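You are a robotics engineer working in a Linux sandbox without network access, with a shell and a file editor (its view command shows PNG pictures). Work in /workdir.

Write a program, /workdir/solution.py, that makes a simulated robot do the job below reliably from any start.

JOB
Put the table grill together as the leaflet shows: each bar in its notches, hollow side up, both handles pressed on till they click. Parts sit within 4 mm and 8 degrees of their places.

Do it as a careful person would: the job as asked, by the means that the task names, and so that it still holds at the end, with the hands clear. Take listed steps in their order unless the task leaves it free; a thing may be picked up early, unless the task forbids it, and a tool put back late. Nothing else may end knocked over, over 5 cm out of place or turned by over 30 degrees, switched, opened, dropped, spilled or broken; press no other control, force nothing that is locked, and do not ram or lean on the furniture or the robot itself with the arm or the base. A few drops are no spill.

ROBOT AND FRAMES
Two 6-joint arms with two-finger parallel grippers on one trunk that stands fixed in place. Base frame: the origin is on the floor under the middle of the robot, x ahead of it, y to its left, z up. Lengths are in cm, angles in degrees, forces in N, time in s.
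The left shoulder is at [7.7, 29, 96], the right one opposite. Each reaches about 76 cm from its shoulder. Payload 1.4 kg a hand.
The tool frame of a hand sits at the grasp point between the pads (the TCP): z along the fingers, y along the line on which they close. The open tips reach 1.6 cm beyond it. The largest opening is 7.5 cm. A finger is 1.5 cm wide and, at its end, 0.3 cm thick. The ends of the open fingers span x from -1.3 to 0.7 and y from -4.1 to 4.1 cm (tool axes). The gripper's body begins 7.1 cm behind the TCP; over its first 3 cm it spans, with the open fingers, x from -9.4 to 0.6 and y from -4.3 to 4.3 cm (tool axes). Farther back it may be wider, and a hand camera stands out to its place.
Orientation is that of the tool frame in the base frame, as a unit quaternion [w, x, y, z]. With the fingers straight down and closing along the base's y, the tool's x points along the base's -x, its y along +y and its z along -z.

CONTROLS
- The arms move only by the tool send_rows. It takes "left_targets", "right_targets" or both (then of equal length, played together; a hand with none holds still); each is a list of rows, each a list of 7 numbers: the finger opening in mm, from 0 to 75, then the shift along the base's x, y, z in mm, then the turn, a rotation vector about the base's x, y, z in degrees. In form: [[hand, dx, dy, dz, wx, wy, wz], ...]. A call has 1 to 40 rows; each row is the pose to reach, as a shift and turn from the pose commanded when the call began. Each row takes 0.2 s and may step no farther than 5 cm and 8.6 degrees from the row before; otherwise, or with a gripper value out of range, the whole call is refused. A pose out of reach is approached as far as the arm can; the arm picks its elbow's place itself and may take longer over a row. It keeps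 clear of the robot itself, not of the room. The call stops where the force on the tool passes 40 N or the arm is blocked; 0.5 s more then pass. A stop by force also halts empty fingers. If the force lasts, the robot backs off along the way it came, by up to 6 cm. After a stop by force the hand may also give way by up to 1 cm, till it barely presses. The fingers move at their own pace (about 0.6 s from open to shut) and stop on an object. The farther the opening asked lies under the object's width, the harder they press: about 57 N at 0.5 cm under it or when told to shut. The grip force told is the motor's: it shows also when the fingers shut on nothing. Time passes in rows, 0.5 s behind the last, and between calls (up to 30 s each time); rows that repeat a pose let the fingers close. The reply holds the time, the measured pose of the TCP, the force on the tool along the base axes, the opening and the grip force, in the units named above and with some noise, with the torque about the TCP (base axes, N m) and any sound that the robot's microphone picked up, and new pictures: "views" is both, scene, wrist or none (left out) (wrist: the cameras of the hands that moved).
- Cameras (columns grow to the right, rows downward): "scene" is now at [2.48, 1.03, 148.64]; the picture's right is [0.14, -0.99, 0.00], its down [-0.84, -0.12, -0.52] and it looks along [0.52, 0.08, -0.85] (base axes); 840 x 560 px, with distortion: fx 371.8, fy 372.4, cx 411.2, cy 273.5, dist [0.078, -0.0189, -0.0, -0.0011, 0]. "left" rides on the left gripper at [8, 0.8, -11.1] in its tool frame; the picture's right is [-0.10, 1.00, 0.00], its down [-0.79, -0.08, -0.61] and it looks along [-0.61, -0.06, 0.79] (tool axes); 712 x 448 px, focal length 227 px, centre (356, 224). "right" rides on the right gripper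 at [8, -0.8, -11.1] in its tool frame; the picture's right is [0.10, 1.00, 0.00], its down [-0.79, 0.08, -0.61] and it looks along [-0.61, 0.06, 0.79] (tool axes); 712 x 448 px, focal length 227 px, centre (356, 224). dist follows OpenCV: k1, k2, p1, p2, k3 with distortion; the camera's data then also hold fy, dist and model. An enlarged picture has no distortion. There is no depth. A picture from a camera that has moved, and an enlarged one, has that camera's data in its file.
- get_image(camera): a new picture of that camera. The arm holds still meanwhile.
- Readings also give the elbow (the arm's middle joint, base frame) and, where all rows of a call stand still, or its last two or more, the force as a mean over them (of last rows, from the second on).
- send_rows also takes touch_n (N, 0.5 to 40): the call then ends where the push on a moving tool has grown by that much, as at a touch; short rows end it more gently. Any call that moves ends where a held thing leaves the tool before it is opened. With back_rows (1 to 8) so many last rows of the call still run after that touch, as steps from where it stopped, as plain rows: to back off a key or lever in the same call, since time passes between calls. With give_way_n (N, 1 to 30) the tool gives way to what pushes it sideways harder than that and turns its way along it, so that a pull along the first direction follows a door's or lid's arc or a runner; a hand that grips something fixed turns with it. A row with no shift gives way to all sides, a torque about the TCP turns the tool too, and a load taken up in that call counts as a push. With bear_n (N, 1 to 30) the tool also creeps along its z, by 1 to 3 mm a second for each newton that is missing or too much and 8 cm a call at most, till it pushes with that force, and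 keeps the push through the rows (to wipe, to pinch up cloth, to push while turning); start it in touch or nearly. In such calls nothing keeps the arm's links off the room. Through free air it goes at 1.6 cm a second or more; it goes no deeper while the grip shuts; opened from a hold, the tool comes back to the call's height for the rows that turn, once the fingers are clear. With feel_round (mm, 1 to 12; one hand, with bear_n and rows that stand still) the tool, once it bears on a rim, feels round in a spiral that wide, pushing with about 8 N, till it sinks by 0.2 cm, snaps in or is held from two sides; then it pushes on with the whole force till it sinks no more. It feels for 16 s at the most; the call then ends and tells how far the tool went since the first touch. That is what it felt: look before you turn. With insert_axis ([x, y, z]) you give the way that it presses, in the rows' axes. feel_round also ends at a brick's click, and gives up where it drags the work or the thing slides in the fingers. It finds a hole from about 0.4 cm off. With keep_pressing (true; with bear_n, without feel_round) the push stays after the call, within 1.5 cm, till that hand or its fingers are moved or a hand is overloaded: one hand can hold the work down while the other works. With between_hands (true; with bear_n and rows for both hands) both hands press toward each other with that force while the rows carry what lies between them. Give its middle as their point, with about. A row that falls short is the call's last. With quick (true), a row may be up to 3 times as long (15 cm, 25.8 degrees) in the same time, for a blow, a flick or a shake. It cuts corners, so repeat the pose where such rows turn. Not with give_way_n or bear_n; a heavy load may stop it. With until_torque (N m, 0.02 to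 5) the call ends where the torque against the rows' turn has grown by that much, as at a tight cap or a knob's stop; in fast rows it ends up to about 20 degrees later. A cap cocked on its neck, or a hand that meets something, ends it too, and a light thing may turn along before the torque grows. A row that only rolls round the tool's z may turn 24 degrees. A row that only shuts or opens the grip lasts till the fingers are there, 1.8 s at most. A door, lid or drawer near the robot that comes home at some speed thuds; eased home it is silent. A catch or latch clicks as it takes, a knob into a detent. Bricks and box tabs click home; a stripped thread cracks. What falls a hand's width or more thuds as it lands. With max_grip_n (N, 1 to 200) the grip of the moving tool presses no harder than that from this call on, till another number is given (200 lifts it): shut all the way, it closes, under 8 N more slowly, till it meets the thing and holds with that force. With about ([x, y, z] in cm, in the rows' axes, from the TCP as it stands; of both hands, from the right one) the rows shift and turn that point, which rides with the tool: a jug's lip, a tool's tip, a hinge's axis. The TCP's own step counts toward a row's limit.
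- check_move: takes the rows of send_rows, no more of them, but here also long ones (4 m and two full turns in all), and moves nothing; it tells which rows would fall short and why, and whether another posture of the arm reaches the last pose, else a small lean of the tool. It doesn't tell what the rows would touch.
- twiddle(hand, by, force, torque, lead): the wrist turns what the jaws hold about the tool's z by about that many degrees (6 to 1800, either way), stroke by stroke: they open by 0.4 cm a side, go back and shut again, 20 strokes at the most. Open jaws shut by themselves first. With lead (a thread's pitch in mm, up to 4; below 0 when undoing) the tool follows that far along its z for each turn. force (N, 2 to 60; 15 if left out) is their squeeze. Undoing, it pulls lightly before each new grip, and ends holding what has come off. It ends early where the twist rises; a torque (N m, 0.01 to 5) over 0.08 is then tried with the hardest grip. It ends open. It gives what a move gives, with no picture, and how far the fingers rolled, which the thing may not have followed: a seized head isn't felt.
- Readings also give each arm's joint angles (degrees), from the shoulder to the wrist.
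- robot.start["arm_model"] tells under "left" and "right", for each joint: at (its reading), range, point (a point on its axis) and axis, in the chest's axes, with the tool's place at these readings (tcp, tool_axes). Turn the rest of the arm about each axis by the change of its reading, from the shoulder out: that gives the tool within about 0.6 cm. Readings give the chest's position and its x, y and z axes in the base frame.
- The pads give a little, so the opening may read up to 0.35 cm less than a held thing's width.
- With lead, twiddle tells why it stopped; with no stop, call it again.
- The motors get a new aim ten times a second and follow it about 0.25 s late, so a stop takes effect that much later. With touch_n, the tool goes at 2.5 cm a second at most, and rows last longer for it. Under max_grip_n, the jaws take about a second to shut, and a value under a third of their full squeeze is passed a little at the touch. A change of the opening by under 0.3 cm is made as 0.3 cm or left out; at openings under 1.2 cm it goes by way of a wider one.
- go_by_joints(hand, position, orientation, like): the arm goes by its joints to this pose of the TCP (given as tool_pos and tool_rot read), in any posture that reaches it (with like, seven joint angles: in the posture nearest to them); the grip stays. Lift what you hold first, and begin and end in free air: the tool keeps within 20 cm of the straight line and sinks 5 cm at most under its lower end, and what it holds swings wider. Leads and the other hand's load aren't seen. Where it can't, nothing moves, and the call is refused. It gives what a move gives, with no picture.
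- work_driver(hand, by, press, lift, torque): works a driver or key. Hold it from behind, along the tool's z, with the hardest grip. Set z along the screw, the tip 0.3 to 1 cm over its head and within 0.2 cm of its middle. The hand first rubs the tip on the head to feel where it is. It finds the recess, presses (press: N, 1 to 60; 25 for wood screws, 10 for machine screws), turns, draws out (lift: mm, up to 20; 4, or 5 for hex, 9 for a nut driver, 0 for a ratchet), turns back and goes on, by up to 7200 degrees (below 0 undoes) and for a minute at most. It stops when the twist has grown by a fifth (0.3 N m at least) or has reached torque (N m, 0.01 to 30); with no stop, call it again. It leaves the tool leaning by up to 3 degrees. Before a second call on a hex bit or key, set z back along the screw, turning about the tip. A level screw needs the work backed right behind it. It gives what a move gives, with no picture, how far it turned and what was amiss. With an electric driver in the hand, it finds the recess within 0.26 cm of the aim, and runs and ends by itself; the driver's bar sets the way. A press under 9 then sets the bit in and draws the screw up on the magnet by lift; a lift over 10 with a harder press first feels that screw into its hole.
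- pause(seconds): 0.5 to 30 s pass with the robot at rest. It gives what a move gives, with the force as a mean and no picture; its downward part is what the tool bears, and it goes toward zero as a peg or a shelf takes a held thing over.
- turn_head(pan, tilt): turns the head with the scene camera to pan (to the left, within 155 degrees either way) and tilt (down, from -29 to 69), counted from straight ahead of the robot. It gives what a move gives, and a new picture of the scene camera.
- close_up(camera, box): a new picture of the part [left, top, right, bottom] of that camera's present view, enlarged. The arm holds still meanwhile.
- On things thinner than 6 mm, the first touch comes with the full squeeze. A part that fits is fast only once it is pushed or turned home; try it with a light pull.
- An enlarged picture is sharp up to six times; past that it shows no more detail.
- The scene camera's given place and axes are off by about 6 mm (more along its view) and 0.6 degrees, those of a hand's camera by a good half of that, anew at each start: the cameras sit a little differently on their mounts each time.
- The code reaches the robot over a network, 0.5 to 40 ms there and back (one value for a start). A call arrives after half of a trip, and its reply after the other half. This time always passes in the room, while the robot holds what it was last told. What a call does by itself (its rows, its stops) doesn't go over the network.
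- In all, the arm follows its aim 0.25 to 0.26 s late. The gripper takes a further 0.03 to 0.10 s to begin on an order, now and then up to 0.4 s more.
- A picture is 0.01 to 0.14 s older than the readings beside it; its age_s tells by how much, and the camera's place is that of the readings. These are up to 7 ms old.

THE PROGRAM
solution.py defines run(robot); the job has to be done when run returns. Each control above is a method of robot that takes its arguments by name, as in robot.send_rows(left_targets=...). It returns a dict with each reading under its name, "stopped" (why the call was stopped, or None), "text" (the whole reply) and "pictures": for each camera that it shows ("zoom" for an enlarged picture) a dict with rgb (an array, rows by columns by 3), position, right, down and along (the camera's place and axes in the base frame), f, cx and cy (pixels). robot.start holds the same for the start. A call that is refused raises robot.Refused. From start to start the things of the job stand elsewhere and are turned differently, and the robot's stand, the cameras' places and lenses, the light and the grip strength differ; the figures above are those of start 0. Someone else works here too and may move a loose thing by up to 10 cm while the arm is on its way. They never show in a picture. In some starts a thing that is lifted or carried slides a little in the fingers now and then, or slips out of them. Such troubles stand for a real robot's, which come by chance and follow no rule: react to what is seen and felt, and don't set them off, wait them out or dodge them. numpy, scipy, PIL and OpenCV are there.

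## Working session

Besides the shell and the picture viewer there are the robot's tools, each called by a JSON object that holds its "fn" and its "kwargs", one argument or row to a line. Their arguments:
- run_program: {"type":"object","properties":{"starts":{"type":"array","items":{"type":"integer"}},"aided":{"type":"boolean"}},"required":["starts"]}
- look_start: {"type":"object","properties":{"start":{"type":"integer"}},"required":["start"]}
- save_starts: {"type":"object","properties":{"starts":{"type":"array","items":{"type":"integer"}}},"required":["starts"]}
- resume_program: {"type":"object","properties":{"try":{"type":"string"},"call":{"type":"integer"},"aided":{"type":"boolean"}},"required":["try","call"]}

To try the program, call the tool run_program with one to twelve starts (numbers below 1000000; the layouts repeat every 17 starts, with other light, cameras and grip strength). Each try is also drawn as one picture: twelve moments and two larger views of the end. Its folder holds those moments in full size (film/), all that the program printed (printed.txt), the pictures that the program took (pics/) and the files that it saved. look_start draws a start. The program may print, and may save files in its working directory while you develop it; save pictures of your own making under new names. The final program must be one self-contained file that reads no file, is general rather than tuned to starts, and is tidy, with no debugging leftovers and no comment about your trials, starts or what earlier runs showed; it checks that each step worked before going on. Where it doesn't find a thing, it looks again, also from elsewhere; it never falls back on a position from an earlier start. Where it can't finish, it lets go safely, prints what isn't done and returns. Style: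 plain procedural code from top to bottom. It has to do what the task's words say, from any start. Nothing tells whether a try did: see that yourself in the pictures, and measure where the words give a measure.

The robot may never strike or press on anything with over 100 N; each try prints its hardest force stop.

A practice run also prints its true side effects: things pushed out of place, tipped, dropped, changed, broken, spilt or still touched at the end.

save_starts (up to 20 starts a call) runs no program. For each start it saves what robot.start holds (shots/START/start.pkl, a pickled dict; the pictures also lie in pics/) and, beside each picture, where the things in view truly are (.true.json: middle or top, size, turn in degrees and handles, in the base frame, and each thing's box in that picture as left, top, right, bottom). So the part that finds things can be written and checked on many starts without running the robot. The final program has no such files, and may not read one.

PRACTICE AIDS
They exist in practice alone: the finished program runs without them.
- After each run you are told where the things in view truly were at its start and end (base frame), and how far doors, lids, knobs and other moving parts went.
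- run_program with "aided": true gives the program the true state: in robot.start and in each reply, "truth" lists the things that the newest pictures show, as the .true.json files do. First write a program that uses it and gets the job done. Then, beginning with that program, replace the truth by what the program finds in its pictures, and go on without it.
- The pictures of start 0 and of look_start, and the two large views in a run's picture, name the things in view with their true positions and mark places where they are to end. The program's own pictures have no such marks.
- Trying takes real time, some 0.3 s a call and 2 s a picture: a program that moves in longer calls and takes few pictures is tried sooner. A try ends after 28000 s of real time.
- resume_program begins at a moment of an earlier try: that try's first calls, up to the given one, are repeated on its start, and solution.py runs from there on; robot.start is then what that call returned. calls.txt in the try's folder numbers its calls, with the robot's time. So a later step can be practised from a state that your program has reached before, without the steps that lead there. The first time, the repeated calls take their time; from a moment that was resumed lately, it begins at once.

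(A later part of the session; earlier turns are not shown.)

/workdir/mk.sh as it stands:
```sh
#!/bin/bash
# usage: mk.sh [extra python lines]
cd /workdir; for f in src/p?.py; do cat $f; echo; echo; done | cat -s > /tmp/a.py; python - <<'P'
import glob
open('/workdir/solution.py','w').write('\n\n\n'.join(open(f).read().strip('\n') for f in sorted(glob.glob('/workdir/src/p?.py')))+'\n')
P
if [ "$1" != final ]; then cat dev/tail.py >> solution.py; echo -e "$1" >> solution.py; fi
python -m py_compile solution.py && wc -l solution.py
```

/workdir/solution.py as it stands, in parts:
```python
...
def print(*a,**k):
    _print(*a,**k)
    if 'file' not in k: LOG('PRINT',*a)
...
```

```bash
cd /workdir; cat src/p5.py
```

```text
# ---------------------------------------------------------------- choosing hands, grasps and stopovers

# Where the parts belong, in the grill's frame and in the leaflet's order.
SLOTS = ([('pan', flat(0, 0, 3.9)), ('grate', flat(0, 0, 6.33)), ('cup', flat(-10.3, 0, 3.0)),
          ('gutter', flat(-9.36, 0, 7.16, 90))] + [('bar', flat(0, y, 9.08)) for y in NOTCHES]
         + [('handle', flat(0, y, 9.7)) for y in (-14.33, 14.33)])

# The way in, from the slot: where a part waits first, and then for each narrow passage
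# the height at which it is lined up and the height at which it has to be right.
WAITS = {'pan': (-.3, 0, 8.2), 'grate': (0, 0, 7.0), 'cup': (-1.6, 0, 2.4), 'gutter': (-1.6, 0, 2.4),
         'bar': (0, 0, 3.4), 'handle': (0, 0, 3.8)}
GATES = {'pan': [(3.0, 2.2), (1.3, .7), (.45, 0)], 'grate': [(4.8, 3.9), (1.2, .2)], 'cup': [(1.2, .5)],
         'gutter': [(1.35, .65), (.4, 0)], 'bar': [(2.0, 1.25)], 'handle': [(2.5, 1.8)]}
FINGERTIP = pose((.62, 0, 1.42))
NO_POINTS = np.zeros((0, 3))


# The roll at which a part is laid down when it was taken upright, on its side or upside down.
# From a slant it tips on to the next better lie by itself.
LAID_AT = {'cup': (0, 90, 118), 'gutter': (0, 28, 118), 'bar': (0, 28, 118), 'handle': (0, 88.5, 88.5)}


def grasp(kind, place, yaw, tilt, opening, width, cost=0.0, roll=None, release=None):
    """A grasp, given for the part as it rests on the table, and kept in the part's frame."""
    return {'pose': inv(resting(kind, 0, 0, 0, roll)) @ tool(np.add(place, (0, 0, TABLE)), yaw, tilt),
            'opening': opening, 'width': width, 'release': release or opening,
            'cost': cost + .004 * max(tilt - 36, 0) ** 2}


GRASPS = {
    'pan': [grasp('pan', (-.4, 0, 2.1), 0, tilt, 7, 5) for tilt in range(30, 50, 2)],
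    'grate': ([grasp('grate', (-.4, 0, 2.2), 0, tilt, 7, 4.76) for tilt in range(30, 52, 3)]
              + [grasp('grate', (0, -1, 2.2), 90, tilt, 3, .82) for tilt in range(30, 52, 3)]),
    'cup': ([grasp('cup', (-.3, 0, 2.7), 0, tilt, 5.6, 3.9) for tilt in range(10, 50, 6)]
            + [grasp('cup', (0, -.6, 2.4), yaw, tilt, 5.6, 3.9, 1, 90)
               for yaw in (90, -90) for tilt in range(-35, 36, 7)]
            + [grasp('cup', (0, 0, 2.6), yaw, tilt, 5.6, 3.9, 1, 180) for yaw in (90, -90) for tilt in (-15, 30, 40)]),
    'gutter': ([grasp('gutter', (-2.6, y, 2.0), 0, tilt, 1.5, .15, .001 * (tilt - 15) ** 2)
                for y in (1.14, -1.14) for tilt in range(-25, 40, 10)]
               + [grasp('gutter', (-x, 0, 2.0), 0, tilt, width + 1.4, width, 1, roll)
                  for roll, width in ((90, 1.6), (-90, 1.6), (180, 2.4)) for x in (3, 7) for tilt in (0, 15, 30)]),
    'bar': ([grasp('bar', (-x, 0, 2.45), 0, tilt, 3.4, 2, .03 * x * x, release=2.6)
             for x in (2, 3.5, 5) for tilt in (10, 20, 30, 38, 44, 50)]
            + [grasp('bar', (-3.5, y, 3.0), 0, tilt, 1.3, .2, 5) for y in (.92, -.92) for tilt in (15, 30, 44)]
            + [grasp('bar', (-7.3, 0, 2.05), 0, tilt, 3.4, 2.05, 1, roll)
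               for roll in (90, -90, 180) for tilt in (-15, 0, 15, 30)]),
    'handle': ([grasp('handle', (0, .3, 2.05), yaw, tilt, 4.4, 2.8, 2 * (abs(tilt) > 30))
                for yaw in (90, -90) for tilt in (-40, *range(-30, 31, 5), 38, 46)]
               + [grasp('handle', (.6 * k, 0, 2.05), 90 + 90 * k, tilt, 6.4, 4.65, 4)
                  for k in (1, -1) for tilt in (20, 32, 44)]
               + [grasp('handle', (-.3, 0, 3.2), 0, tilt, 4.4, 2.9, 1, 0) for tilt in (15, 30, 45)]),
}


def twins(kind, place):
    """The turns about its own axis that leave a part at this place looking the same."""
    step = 10 if kind in ROUND and abs(place[2, 2]) > .7 else 180
    return np.array([flat(0, 0, 0, yaw) for yaw in range(0, 360, step)])


def points_of(thing):
    return apply(thing['pose'], SHAPES[thing['kind']]['points'])


def on_table(thing):
    return points_of(thing)[:, 2].min() < TABLE + 2.5


def all_but(things, *left_out):
    return [thing for thing in things if not any(thing is other for other in left_out)]


def solid_points(world, *left_out):
    return np.vstack([world['obstacles'], *map(points_of, all_but(world['things'], *left_out))])


def columns(points):
    """The points, and more of them underneath."""
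    return np.vstack([points - (0, 0, down) for down in (0, 2.5, 5, 8)])


def gap_to(shape, place, points):
    """The distance from the shape at this place to the nearest of the points, up to 2 cm."""
    local, corners = apply(inv(place), points), shape['corners']
    near = ((local > corners.min(0) - 2) & (local < corners.max(0) + 2)).all(1)
    return depth(shape, local[near]).min(initial=2)


def barrier(margin, least, scale):
    return np.where(margin > least, (scale / np.maximum(margin, least)) ** 2, np.inf)


def reach_cost(arm, poses, rise):
    """Grows as tool poses, or the poses this much higher, come near the limits of the arm."""
    raised = poses.copy()
    raised[..., 2, 3] += rise
    joints, spare = joints_for(arm, np.array([poses, raised]))
    margin = np.minimum(joints - LOW, np.minimum(HIGH, (75, *HIGH[1:])) - joints).min((0, -1))
    return barrier(spare.min(0), .3, 1.5) + barrier(margin, 3, 7)


def room_cost(place, opening, points):
    """Grows as the hand, on its way down to this pose, comes near the table, the robot or the points."""
    hand = hand_shape(opening)
    points = points[norm(points - place[:3, 3], axis=1) < 25]
    over_table = apply(place, np.vstack(hand['solids'][4:]))[:, 2].min() - TABLE
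    gap = gap_to(hand, place, columns(points))
    before_robot = apply(place, hand['corners'])[:, 0].min() - BODY_FRONT
    return barrier(min(over_table, before_robot, gap), .12, .4)


def grasp_costs(arm, kind, place, rise, points=None, fingers='opening'):
    """For each grasp of a part at this place: the cost, and the best of the tool poses that give it."""
    poses = place @ twins(kind, place)[:, None] @ np.array([option['pose'] for option in GRASPS[kind]])
    costs = np.where(poses[..., 2, 2] < -.25, reach_cost(arm, poses, rise), np.inf)
    if points is not None:
        for twin, index in np.argwhere(np.isfinite(costs)):
            costs[twin, index] += room_cost(poses[twin, index], GRASPS[kind][index][fingers], points)
    best, each = costs.argmin(0), np.arange(costs.shape[1])
    return costs[best, each] + [option['cost'] / 2 for option in GRASPS[kind]], poses[best, each]


def rests_on_rim(kind, place):
    """Whether a pan or grate at this place in the grill's frame lies firmly on the rim."""
    points = SHAPES['grill']['points']
    points = apply(inv(place), points[points[:, 2] > RIM - .01])[:, :2]
    points = points[(abs(points) < SHAPES[kind]['points'][:, :2].max(0) - .9).all(1)]
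    return len(points) > 5 and ConvexHull(points, qhull_options='QJ').equations[:, 2].max() < -1.6


@functools.lru_cache
def rim_spots(kind):
    spots = [flat(x, y, RIM, yaw) for x in range(-6, 1, 2) for y in range(-10, 11, 2) for yaw in range(-80, 91, 10)]
    return [spot for spot in spots if rests_on_rim(kind, spot)]


def lie_of(thing):
    """0 for a part that is upright, 1 for one on its side, 2 for one that is upside down."""
    return int(np.digitize(-thing['pose'][2, 2], (-.7, .7)))


def must_be_tipped(thing):
    return lie_of(thing) > (thing['kind'] in ROUND)


def cells_of(points):
    return np.clip(np.int32((points[:, :2] - GRID[0, 0]) / CELL), 0, np.array(GRID.shape[:2]) - 1)


def free_room(world, thing, keep_clear):
    """For each cell of the table, the distance to the nearest other thing or point that has to stay clear."""
    outlines = [cells_of(apply(other['pose'], solid))[:, ::-1]
                for other in all_but(world['things'], thing) for solid in SHAPES[other['kind']]['solids']]
    free = 1 - silhouette(world['table'].shape[::-1], outlines)
    free[tuple(cells_of(np.vstack([world['obstacles'], keep_clear])).T)] = 0
    return CELL * cv2.distanceTransform(free, cv2.DIST_L2, 5) * world['table']


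def stopovers(world, thing, keep_clear=NO_POINTS):
    """Places where a part could be laid down for a while, each with a cost that grows the tighter it is there."""
    kind, grill = thing['kind'], world['things'][0]['pose']
    if kind in FLAT:
        return [(grill @ spot, 0) for spot in rim_spots(kind)]
    roll, step, room = LAID_AT[kind][lie_of(thing)], 2 if kind in LONG else 3, free_room(world, thing, keep_clear)
    yaws = range(0, 360, 30) if roll else range(0, 180, 15) if kind in LONG else [0]
    spots = [resting(kind, x, y, yaw, roll) for x in range(34, 71, step) for y in range(-45, 52, step) for yaw in yaws]
    gaps = [room[tuple(cells_of(apply(spot, SHAPES[kind]['points'])).T)].min() for spot in spots]
    return [(spot, max(4 / gap ** 2 - 1, 0)) for spot, gap in zip(spots, gaps) if gap > .8]


def plan_move(world, thing, goal, keep_clear=NO_POINTS):
    """The next leg for a part: straight to the goal, or to a stopover from where the goal is easier.

    With no goal, to any stopover. Gives the cost of the whole way, the arm, the grasp, and
    the tool's poses for taking and for leaving the part; the last item tells a stopover."""
    kind, arms, points = thing['kind'], world['arms'], solid_points(world, thing)
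    rise = WAITS[kind][2]
    take, take_poses = map(np.array, zip(*[grasp_costs(arm, kind, thing['pose'], 4, points) for arm in arms]))

    def leg(cost, leave, leave_poses, stopover):
        a, g = np.unravel_index((take + leave).argmin(), take.shape)
        return {'cost': take[a, g] + leave[a, g] + cost, 'arm': arms[a], 'grasp': GRASPS[kind][g],
                'take': take_poses[a, g], 'leave': leave_poses[a, g], 'stopover': stopover}

    def onward(costs):
        return 0 if goal is None else (costs + seat).min() + 2

    best = {'cost': np.inf}
    if goal is not None:
        seat, seat_poses = map(np.array, zip(*[grasp_costs(arm, kind, goal, rise, points, 'release') for arm in arms]))
        best = leg(0, seat, seat_poses, False)
    if best['cost'] < 9 or not np.isfinite(take.min()):
        return best
    spots = stopovers(world, thing, keep_clear)
    rough = [np.array([grasp_costs(arm, kind, spot, 3)[0] for arm in arms]) + tight for spot, tight in spots]
    bounds = [(take + costs).min() + onward(costs) for costs in rough]
    for tried, index in enumerate(np.argsort(bounds)):
        if bounds[index] >= best['cost'] or tried >= (25 if best['cost'] < 30 else 120):
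            break
        spot, tight = spots[index]
        costs, poses = map(np.array, zip(*[grasp_costs(arm, kind, spot, 3, points) for arm in arms]))
        best = min(best, leg(onward(costs + tight), costs + tight, poses, True), key=lambda item: item['cost'])
    return best


def spot_for_load(world, arm):
    """The easiest place to lay the held part down again, just as the hand holds it."""
    thing, points = arm['load'], solid_points(world, arm['load'])
    thing['pose'] = arm['origin']
    spots = [(spot @ twin, tight) for spot, tight in stopovers(world, thing) for twin in twins(thing['kind'], spot)]
    spots, costs = map(np.array, zip((arm['origin'], 2), *spots))
    tools = spots @ inv(arm['hold'])
    costs = costs + np.where(tools[:, 2, 2] < -.25, reach_cost(arm, tools, 3), np.inf)
    return spots[min([0, *np.argsort(costs)[:300]],
                     key=lambda index: costs[index] + room_cost(tools[index], arm['grasp']['release'], points))]


def lies_loose(thing):
    return thing['kind'] != 'grill' and thing['slot'] is None


def hook_point(kind, place, back):
    """Where the fingertips catch a flat part to draw it back: behind the pan's wall, or in a slot of the grate."""
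    way = (back @ place[:3, :3])[:2]
    x, y = way * ({'pan': (2.8, 5.7), 'grate': (5.1, 9)}[kind] / (abs(way) + 1e-9)).min()
    return apply(place, np.array([x, y // 2 * 2 + 1 if kind == 'grate' else y, 0]))


def pulls(arm, thing, points):
    """Ways to get at a part: where it lies, or for a flat one, after a pull with the fingertips towards the robot.

    Each has its cost, the tool's poses during the pull, and the bodies that need room."""
    kind, place = thing['kind'], thing['pose']
    bearing = np.degrees(np.arctan2(place[1, 3] - 30 * arm['side'], place[0, 3] - 6))
    ways = itertools.product((0, -20, 20), range(4, 17, 2)) if kind in FLAT else []
    for swing, distance in [(0, 0), *ways]:
        back = -flat(0, 0, 0, bearing + swing)[:3, 0]
        shifts = np.linspace(0, distance, distance // 2 + 1)[:, None] * back
        costs, poses = grasp_costs(arm, kind, moved(place, shifts[-1]), 4, points)
        cost, path = 2 * costs.min() + .1 * distance + .02 * abs(swing), []
        room = [(hand_shape(GRASPS[kind][costs.argmin()]['opening']), poses[costs.argmin()])]
        if distance and cost < 20:
            tools = np.array([[tool(tip, bearing + swing, tilt) @ inv(FINGERTIP) for tilt in range(26, 50)]
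                              for tip in hook_point(kind, place, back) + shifts])
            efforts = reach_cost(arm, tools, 4) + np.arange(24) / 15
            path = [row[effort.argmin()] for row, effort in zip(tools, efforts)]
            room += [(hand_shape(0), step) for step in path]
            room += [(SHAPES[kind], moved(place, shift)) for shift in shifts[1:]]
            cost += efforts[0].min() + barrier(min(gap_to(shape, step, points) for shape, step in room[1:]), .4, 1)
        yield {'cost': cost, 'arm': arm, 'path': path, 'room': room}


def plan_access(world, thing):
    """The best way to get at a part that is hard to take, with the loose parts that must give way first."""
    others = [other for other in world['things'] if lies_loose(other) and other is not thing]
    points = solid_points(world, thing, *others)
    ways = [way for arm in world['arms'] for way in pulls(arm, thing, points) if way['cost'] < 40]
    for way in ways:
        way['blockers'] = [other for other in others
                           if any(gap_to(shape, place, points_of(other)) < .7 for shape, place in way['room'])]
    return min(ways, key=lambda way: way['cost'] + 3 * len(way['blockers']), default=None)


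def way_out(world, arm):
    """Tool poses that slide a part which was just gripped on the table out from under whatever overhangs it."""
    shape, place, points = SHAPES[arm['load']['kind']], carried(arm), solid_points(world, arm['load'])
    shadow = points[points[:, 2] > TABLE + 2.5] * (1, 1, 0) + (0, 0, place[2, 3] + .1)
    if not on_table(arm['load']) or gap_to(shape, place, shadow) > .4:
        return []
    for distance, lift, bearing in itertools.product(range(1, 12), (2.6, .9), range(0, 360, 30)):
        shifts = np.linspace(0, distance, distance + 1)[:, None] * flat(0, 0, 0, bearing)[:3, 0]
        path = np.array([moved(true_pose(arm), shift + (0, 0, lift)) for shift in shifts])
        if (gap_to(shape, moved(place, shifts[-1]), shadow) > 1 and np.isfinite(reach_cost(arm, path[-1], 4))
                and all(gap_to(shape, step @ arm['hold'], points) > .2 for step in path)
                and gap_to(hand_shape(arm['grasp']['opening']), path[-1], points) > .2):
            return [path[0], path[-1]]
    return []
```

```bash
cd /workdir; cat src/p6.py
```

```text
# ---------------------------------------------------------------- taking and placing

# How a part can sit off, and how it can slide, between flat pads; along and about the tool's axes.
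IN_HAND, SLID = (.1, .04, .1, .4, 1, .4), (.4, .08, .4, 1, 5, 1)
FRONT_VIEW = tool((-12, 0, 14), 0, 30)  # the tool's pose in the grill's frame that shows both ends of the gutter
LOOKOUTS = ((35, 24, 10), (52, 22, 25))  # x, height and tilt of a hand that looks over its side of the table
NUDGES = .22 * np.array([(0, 0, 0), (-1, 0, 0), (1, 0, 0), (0, 1, 0), (0, -1, 0)])


def raised(place, height):
    return moved(place, (0, 0, height))


def drawn_back(place, distance):
    """The tool pose, shifted level towards the side of its camera."""
    return moved(place, np.r_[distance * place[:2, 0] / norm(place[:2, 0]), 0])


def route(arm, goal, level, points):
    """A way up to this level, across and down to the goal: the least room on the way across, and the joint angles."""
    bodies = [(hand_shape(7.5), np.eye(4))] + ([(SHAPES[arm['load']['kind']], arm['hold'])] if arm['load'] else [])
    corners = np.vstack([apply(place, shape['corners']) for shape, place in bodies])
    up, down = (line(arm, end, raised(end, max(level - apply(end, corners)[:, 2].min(), 0)))
                for end in (true_pose(arm), goal))
    across = sweep(up[-1], down[-1])
    poses = [true_pose(arm, joints) for joints in across]
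    gaps = [gap_to(shape, step @ place, points) for step in poses for shape, place in bodies]
    gaps += [apply(step, corners)[:, 2].min() - TABLE - 1.5 for step in poses]
    return min(gaps), [*up[1:], *across, *down[-2::-1]]


def approach(robot, world, arm, goal):
    """Moves the tool to the goal: over everything if it is empty, and with a load as low as is safe."""
    points = columns(solid_points(world, arm['load']) + (0, 0, .8 + .2 * weight_of(arm)))
    top, routes = points[:, 2].max() + 2.5, []
    for level in np.arange(TABLE + 4.5 if arm['load'] else top, top + 7, 1.5):
        routes.append(route(arm, goal, level, points))
        if routes[-1][0] >= 2:
            break
    drive(robot, arm, max(routes, key=first)[1])


def park(robot, world, arm):
    rest = PARKED if world['has_head'] else STOWED
    if 'command' not in arm:
        go_by_joints(robot, arm, PARKED)
    if not arm['parked']:
        approach(robot, world, arm, true_pose(arm, rest))
    go_by_joints(robot, arm, rest)
    arm['parked'] = True


def anchor(world, view, screens):
    """Shifts the whole survey to where a hand picture shows it, as a far camera can misplace it by centimetres."""
    grill, fits = world['things'][0]['pose'], []
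    for start in box((-3, 0, 3), (-3, 0, 3), (0,)):
        bodies = [(shape, moved(place, start)) for shape, place in bodies_of(world['things'])]
        fits.append(fit(view, bodies, moved(grill, start), (1.5, 1.5, 1, 2, 2, 2), screens))
    seen, score = max(fits, key=second)
    if score < .5:
        raise Trouble('the hand camera does not show what the scene camera does')
    for item in [*world['things'], world['scene']]:
        item['pose'] = moved(item['pose'], (seen - grill)[:3, 3] * (1, 1, 0))
    world['anchored'] = True


def calibrate(robot, world, arm):
    """Finds the hand camera's place from the outline of the fingers, and the arm's from the table."""
    arm.update(opening=7.5, error=np.zeros(9), doubt=np.diag(MISREADING ** 2))
    grill = world['things'][0]['pose']
    approach(robot, world, arm, tool((44, grill[1, 3] / 2 + 12 * arm['side'], TABLE + 22), -10 * arm['side'], 15))
    view, place = make_view(robot.get_image(camera=arm['name'])['pictures'][arm['name']]), true_pose(arm)
    fingers = make_shape(finger_shapes(arm['gap']), .15)
    body = make_shape([box((-9.4, 1), (-8, 8), (-10, -4.5))], 5)
    frame, score = fit(view, [(fingers, place)], view['pose'], (.3, .3, .3, .2, .2, .2), [(body, place)],
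                       outline_only=True)
    arm['mount'] = inv(place) @ view['pose'] @ (inv(frame) @ view['pose'] if score > .5 else np.eye(4))
    view['pose'], screens = place @ arm['mount'], [(hand_shape(7.5, False), place)]
    if not world['anchored']:
        anchor(world, view, screens)
    locate(arm, view, screens, world['things'])
    arm['lost'] = False


def is_there(view, kind, place, screens):
    """Whether the picture shows the part at this place; a long one has to end where it should."""
    if kind in LONG and len(visible_edges(view, [(ends_of(kind), place)], screens)) >= 20:
        if match(view, ends_of(kind), place, screens) < .35:
            return False
    return match(view, SHAPES[kind], place, screens) > .5


def refit(view, kind, place, screens):
    """A part's pose near this place, and its score: as high and level as before, unless another fits much better."""
    tries = [(ON_TABLE, False, 0), (ON_TABLE, True, .01), ((.6, .6, .5, 4, 4, 4), True, .09)]
    fits = [(fit_part(view, kind, place, spread, screens, rough), cost) for spread, rough, cost in tries]
    return max(fits, key=lambda item: likeness(view, kind, item[0][0], screens) - item[1])[0]


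def is_seated(kind, place, goal, limit):
    """Whether a part is level and this near to the goal, with a little more leeway for the ends of a long one."""
    ends = box((-10, 10), (0,), (0,)) * (kind in LONG)
    return (norm(place[:3, 3] - goal[:3, 3]) < limit and place[2, 2] > np.cos(np.radians(3.5))
            and norm(apply(place, ends) - apply(goal, ends), axis=1).max() < limit + .2)


def look_at_part(robot, world, arm, thing):
    """Finds a resting part again with the hand camera, unless the grill hides it from there."""
    view, screens = hand_view(robot, arm)
    screens = locate(arm, view, screens, world['things']) + bodies_of(all_but(world['things'], thing))
    if share_seen(view, SHAPES[thing['kind']], thing['pose'], screens) < .3:
        return
    place = refit(view, thing['kind'], thing['pose'], screens)[0]
    if norm((place - thing['pose'])[:2, 3]) > 1 or not is_there(view, thing['kind'], place, screens):
        raise Trouble('the %s is no longer where it was' % thing['kind'])
    thing['pose'] = place


def look_at_load(robot, arm, landmarks):
    """Finds the hand among the landmarks, and whether the part has slid in it."""
    shape, hold = SHAPES[arm['load']['kind']], arm['hold']
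    view, screens = hand_view(robot, arm)
    *hand, _ = locate(arm, view, screens + [(shape, carried(arm))], landmarks)
    to_tool = arm['mount'] @ inv(view['pose'])
    view['pose'] = arm['mount']
    screens = [(other, to_tool @ place) for other, place in hand + bodies_of(landmarks)]
    if share_seen(view, shape, hold, screens) > .7:
        steady = fit(view, [(shape, hold)], np.eye(4), IN_HAND, screens, rough=False)
        slid = fit(view, [(shape, hold)], np.eye(4), SLID, screens)
        change, score = steady if steady[1] > slid[1] - .05 else slid
        rise = true_pose(arm)[2, :3] @ (change @ hold @ inv(arm['first_hold']))[:3, 3]
        if score > .5 and rise < .2:  # nothing slides upwards, so that would be a false match
            arm['hold'] = change @ hold


def come_near(robot, world, arm, thing, goal, opening):
    """Brings the empty hand over the goal, a little back so that its camera sees the part well."""
    arm['opening'] = opening
    approach(robot, world, arm, drawn_back(raised(goal, 5), 2))
    look_at_part(robot, world, arm, thing)


def line_up(robot, arm, gate, height, limit=1.8):
    """Corrects the load, or the empty tool, until it stands ready to sink through the gate."""
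    for _ in range(7):
        if settle(robot, arm, on_arc(arm, gate, height), limit, 1):
            break
    if misfit(arm, on_arc(arm, gate, height)) > 14:
        raise Trouble('the %s hand cannot be lined up' % arm['name'])


def pick(robot, world, thing, leg):
    arm, option = leg['arm'], leg['grasp']
    thing['pose'] = leg['take'] @ inv(option['pose'])
    come_near(robot, world, arm, thing, leg['take'], option['opening'])
    settle(robot, arm, raised(thing['pose'] @ option['pose'], 2.4), 6, 2)
    look_at_part(robot, world, arm, thing)
    goal = thing['pose'] @ option['pose']
    line_up(robot, arm, raised(goal, .7), 1.5, 3.5)
    sink(robot, arm, goal[2, 3] + .1)
    settle(robot, arm, goal, 6, 2)
    set_fingers(robot, arm, 0)
    if abs(arm['gap'] - option['width']) > .5 or arm['gap'] < SHUT:
        set_fingers(robot, arm, option['opening'])
        raise Trouble('the fingers missed the %s' % thing['kind'])
    offset = step_between(np.eye(4), inv(true_pose(arm)) @ goal) * (1, 0, 1, 0, 1, 0)
    hold = moved(np.eye(4), offset) @ inv(option['pose'])
    arm.update(load=thing, grasp=option, hold=hold, first_hold=hold, origin=thing['pose'], clicked=False)
    detour = way_out(world, arm)
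    if detour:
        drive(robot, arm, np.vstack([line(arm, *pair) for pair in zip([true_pose(arm), *detour], detour)]))
    settle(robot, arm, raised(carried(arm), 2.5), 10, 2)
    look_at_load(robot, arm, all_but(world['things'], thing))


def pull_nearer(robot, world, thing, way):
    """Sets the shut fingertips on a flat part and draws it towards the robot."""
    arm, planned = way['arm'], thing['pose']
    come_near(robot, world, arm, thing, way['path'][0], 0)
    shift = (thing['pose'] @ inv(planned) @ way['path'][0] - way['path'][0])[:3, 3]
    path = [moved(step, shift) for step in way['path']]
    settle(robot, arm, raised(path[0], 1 if thing['kind'] == 'grate' else 2.4), 5, 3)
    glide(robot, arm, joints_for(arm, path[0])[0], free=False)
    pull = (path[-1] - path[0])[:3, 3] * (1, 1, 0)
    joints = joints_for(arm, path)[0]
    joints = [joints[0]] * 3 + [row for pair in zip(joints, joints[1:]) for row in np.linspace(*pair, 4)[1:]]
    forces = [4 * np.clip((index - 2) / 3, 0, 1) * pull / norm(pull) - (0, 0, min(index + 2, 4))
              for index in range(len(joints))]
    send(robot, arm, [command_for(arm, row) + give(arm, row, force) for row, force in zip(joints, forces)])
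    send(robot, arm, [command_for(arm, arm['joints'])] * 2)
    settle(robot, arm, raised(true_pose(arm), 3), rounds=1)


def release(robot, arm, distance):
    """Opens the fingers and draws them off, as steeply as their pads allow."""
    let_go(arm)
    set_fingers(robot, arm, arm['grasp']['release'])
    closing = true_pose(arm)[:3, 1]
    way = (0, 0, 1) - closing[2] * closing
    settle(robot, arm, moved(true_pose(arm), distance * way / norm(way)), rounds=1)


def lay_down(robot, world, arm, goal):
    """Lays the held part on the table or on the grill's rim."""
    approach(robot, world, arm, raised(goal, 2.5) @ inv(arm['hold']))
    arm['load']['pose'] = goal
    settle(robot, arm, raised(goal, .7), 6, 3)
    sink(robot, arm, goal[2, 3] - .3)
    push_down(robot, arm, 1)
    release(robot, arm, 3)


def lower(robot, arm, goal, nudge, landmarks):
    """Lets the load down through its gates, nudged aside at the upper ones; tells whether it got to the bottom."""
    kind = arm['load']['kind']
    levels = [max(narrow - .7, height) for (_, narrow), (height, _) in zip(GATES[kind], GATES[kind][1:])] + [-.15]
    for index, ((height, narrow), level) in enumerate(zip(GATES[kind], levels)):
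        gate = moved(raised(goal, narrow), nudge * (narrow > 0))
        line_up(robot, arm, gate, height - narrow)
        if index == 0:
            look_at_load(robot, arm, landmarks)
            line_up(robot, arm, gate, height - narrow)
        sink(robot, arm, goal[2, 3] + level)
        if carried(arm)[2, 3] > goal[2, 3] + narrow + .8:
            return False
    push_down(robot, arm, 1.5)
    return carried(arm)[2, 3] - goal[2, 3] < {'handle': 1.2, 'grate': .8, 'cup': .5}.get(kind, .68)


def press_home(robot, arm):
    """Pushes the held part down, harder each time, until it clicks."""
    for force in (23, 28, 33):
        try:
            push_down(robot, arm, force)
        except Trouble as trouble:
            print(trouble)
        if arm['clicked'] or not arm['load']:
            return


def sits_well(robot, world, arm, thing, goal):
    """Whether the hand camera shows the part level and in the middle of its slot; notes where it is."""
    kind, landmarks = thing['kind'], assembly(world)
    if kind == 'bar':
        settle(robot, arm, drawn_back(true_pose(arm), 3), rounds=1)
    if kind == 'gutter':
        approach(robot, world, arm, landmarks[0]['pose'] @ FRONT_VIEW)
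    view, screens = hand_view(robot, arm)
    screens = locate(arm, view, screens + [(SHAPES[kind], goal)], landmarks)[:-1] + bodies_of(landmarks)
    place, score = refit(view, kind, goal, screens)
    sight, drop = (place - view['pose'])[:3, 3], (goal - place)[2, 3]
    if kind in FLAT and abs(drop) < .35:  # bright steel on black looks a little nearer than it is
        place = moved(place, sight * drop / sight[2])
    thing['pose'] = place
    return score > .45 and is_seated(kind, place, goal, .38)


def put_in(robot, world, arm, goal):
    """Seats the held part at the goal and lets go; tells whether it then sits as it should."""
    thing, landmarks = arm['load'], assembly(world)
    kind = thing['kind']
    approach(robot, world, arm, moved(goal, landmarks[0]['pose'][:3, :3] @ WAITS[kind]) @ inv(arm['hold']))
    thing['pose'] = goal
    look_at_load(robot, arm, landmarks)
    if kind in ('cup', 'gutter', 'pan'):
        settle(robot, arm, raised(goal, WAITS[kind][2]), 8, 2)
    if not any(lower(robot, arm, goal, nudge, landmarks) for nudge in NUDGES):
        raise Trouble('the %s does not go down into its place' % kind)
    if kind == 'handle':
        press_home(robot, arm)
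    if arm['load']:
        release(robot, arm, WAITS[kind][2] + 1)
    return arm['clicked'] if kind == 'handle' else sits_well(robot, world, arm, thing, goal)


# ---------------------------------------------------------------- the job

def clear_hands(robot, world):
    """Lays down what a hand still holds, and takes both arms out of the way."""
    for arm in world['arms']:
        if arm['load']:
            lay_down(robot, world, arm, spot_for_load(world, arm))
        park(robot, world, arm)


def still_sits(view, thing, screens):
    """Whether the picture clearly shows a part right where it was put."""
    kind, place = thing['kind'], thing['pose']
    found = fit_part(view, kind, place, (.2, .2, .06, .3, .3, 1), screens, rough=False)[0]
    return likeness(view, kind, found, screens) > .64


def check_grill(view, world, grill):
    """The grill and the parts on top of it; those that no longer sit in their slots count as loose."""
    shift = grill @ inv(world['things'][0]['pose'])
    things = [{**thing, 'pose': shift @ thing['pose'], 'seen_in': None}
              for thing in world['things'] if thing['kind'] == 'grill' or not on_table(thing)]
    for thing in [thing for thing in things[1:] if in_plain_view(view, thing['kind'], thing['pose'])]:
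        screens = bodies_of(all_but(things, thing))
        if lies_loose(thing) or not (thing['kind'] in FLAT or still_sits(view, thing, screens)):
            place, score = refit(view, thing['kind'], thing['pose'], screens)
            if score < .5:
                things = all_but(things, thing)
            elif lies_loose(thing) or not is_seated(thing['kind'], place, grill @ SLOTS[thing['slot']][1], .55):
                thing.update(pose=place, slot=None)
    return things


def lookout_view(robot, world, arm, x, height, tilt):
    """A view of the hand camera over a quarter of the table."""
    approach(robot, world, arm, tool((x, 29 * arm['side'], TABLE + height), 0, tilt))
    view, screens = hand_view(robot, arm)
    view['screens'] = locate(arm, view, screens, world['things'])
    quarter = (abs(GRID - (x + 10, 28 * arm['side'])) < (17, 26)).all(2)
    view.update(layers=colour_layers(view, quarter), by_hand=True)
    return view


def survey(robot, world, failures):
    """Finds everything anew. The hand cameras look for what is hidden, and all over once things have gone wrong."""
    view, grill = scene_view(robot, world, (0, 10, -10)[failures % 3])
    placed = check_grill(view, world, grill)
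    views, candidates = [view], sightings(view, placed, fallen=False)
    world['things'] = completed(placed, candidates)
    for arm, lookout in itertools.product(world['arms'], LOOKOUTS):
        wanted = failures >= 3 or missing(world['things']) and not world['has_head']
        if wanted and not arm['lost']:
            views.append(lookout_view(robot, world, arm, *lookout))
            candidates += sightings(views[-1], placed, fallen=False)
            world['things'] = completed(placed, candidates)
    candidates = [item for each in views for item in sightings(each, world['things'], fallen=True)]
    world['things'] = completed(world['things'], candidates)
    world.update(obstacles=obstacle_points(view, world['things']),
                 table=cv2.erode(view['layers']['table'], np.ones((21, 21), np.uint8)))
    if len(views) > 1:
        clear_hands(robot, world)


def inspect(robot, world, thing):
    """Finds how a part lies on the table, in the closest picture there is; tells whether it is there at all."""
    kind, screens = thing['kind'], bodies_of(all_but(world['things'], thing))
    span = (-SHAPES[kind]['radius'] - 4, SHAPES[kind]['radius'] + 4)
    view = thing['seen_in'] or enlarged_view(robot, world['scene'], [thing['pose'][:3, 3] + box(span, span, (0,))])
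    thing['pose'] = best_lie(view, kind, thing['pose'], screens)
    return likeness(view, kind, thing['pose'], screens) > (.42 if kind in ROUND else .5)


def move(robot, world, thing, leg, slot):
    """Takes a part to a stopover or into the slot."""
    arm, goal = leg['arm'], leg['leave'] @ inv(leg['grasp']['pose'])
    pick(robot, world, thing, leg)
    if leg['stopover']:
        lay_down(robot, world, arm, goal)
    elif put_in(robot, world, arm, goal):
        thing['slot'] = slot
    else:
        raise Trouble('the %s does not sit as it should' % thing['kind'])


def advance(robot, world, slot):
    """Makes the next move that brings a part nearer to this slot."""
    kind, goal = SLOTS[slot][0], world['things'][0]['pose'] @ SLOTS[slot][1]
    loose = sorted((thing for thing in world['things'] if thing['kind'] == kind and lies_loose(thing)),
                   key=lambda thing: (-max(points_of(thing)[:, 2].max(), TABLE + 3.2), thing['pose'][1, 3]))
    legs = []
    for thing in loose:
        if not on_table(thing) or inspect(robot, world, thing):
            legs.append((plan_move(world, thing, None if must_be_tipped(thing) else goal), thing))
            if legs[-1][0]['cost'] < 12:
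                break
    if not legs:
        raise Trouble('no %s is to be seen' % kind)
    leg, thing = min(legs, key=lambda item: item[0]['cost'])
    way = plan_access(world, thing) if leg['cost'] >= 12 else None
    if way and way['blockers']:
        room = np.vstack([apply(place, shape['points']) for shape, place in way['room']])
        legs = [(plan_move(world, other, None, room[room[:, 2] < TABLE + 6]), other) for other in way['blockers']]
        leg, thing = min(legs + [(leg, thing)], key=lambda item: item[0]['cost'])
    if way and way['path'] and thing['kind'] == kind:
        pull_nearer(robot, world, thing, way)
    elif np.isfinite(leg['cost']):
        move(robot, world, thing, leg, slot)
    else:
        raise Trouble('there is no way to take the %s' % kind)


def open_slots(world):
    filled = [thing['slot'] for thing in world['things']]
    return [slot for slot in range(len(SLOTS)) if slot not in filled]


def run(robot):
    has_head = 'head pan, tilt' in robot.start
    scene = make_view(robot.start['pictures']['scene'], [] if has_head else [(MAST, np.eye(4))])
    world = {'arms': [new_arm('left', 1), new_arm('right', -1)], 'things': [new_thing('grill', flat(58, 0, TABLE))],
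             'obstacles': NO_POINTS, 'scene': scene, 'has_head': has_head, 'anchored': has_head}
    tries, failures = np.zeros(len(SLOTS)), 0
    while failures < 9:
        try:
            clear_hands(robot, world)
            survey(robot, world, failures)
            if not open_slots(world) or tries.max() >= 10 or failures >= 7:
                break
            lost = [arm for arm in world['arms'] if arm['lost']]
            for arm in lost:
                calibrate(robot, world, arm)
                park(robot, world, arm)
            if not lost:
                tries[open_slots(world)[0]] += 1
                advance(robot, world, open_slots(world)[0])
                failures = 0
        except (Trouble, robot.Refused) as trouble:
            print(trouble)
            failures += 1
    for slot in open_slots(world):
        print('not done: the %s of step %d is not in its place' % (SLOTS[slot][0], slot + 1))
```

```bash
cd /workdir; cp -r src src_old11; ./mk.sh final; python - <<'P'
import ast,re,collections
s=open('solution.py').read()
t=ast.parse(s)
names=collections.Counter(n.id for n in ast.walk(t) if isinstance(n,ast.Name) and isinstance(n.ctx,ast.Load))
for n in t.body:
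    if isinstance(n,(ast.FunctionDef,ast.ClassDef)):
        if not names[n.name]: print('unused def',n.name)
    if isinstance(n,ast.Assign):
        for m in ast.walk(n):
            if isinstance(m,ast.Name) and isinstance(m.ctx,ast.Store) and not names[m.id]: print('unused',m.id)
for f in [n for n in t.body if isinstance(n,ast.FunctionDef)]:
    loads={m.id for m in ast.walk(f) if isinstance(m,ast.Name) and isinstance(m.ctx,ast.Load)}
    stores={m.id for m in ast.walk(f) if isinstance(m,ast.Name) and isinstance(m.ctx,ast.Store)}|{a.arg for a in f.args.args}
    u=stores-loads-{'_'}
    if u: print(f.name,u)
print(re.findall(r'open\(|pickle|imwrite|\.save|truth',s))
P
python -m pyflakes solution.py 2>&1 | head; free -m
```

```text
1623 solution.py
unused def run
[]
python3.13: No module named pyflakes
               total        used        free      shared  buff/cache   available
Mem:            3984         414        2921          13         915        3569
Swap:              0           0           0
```

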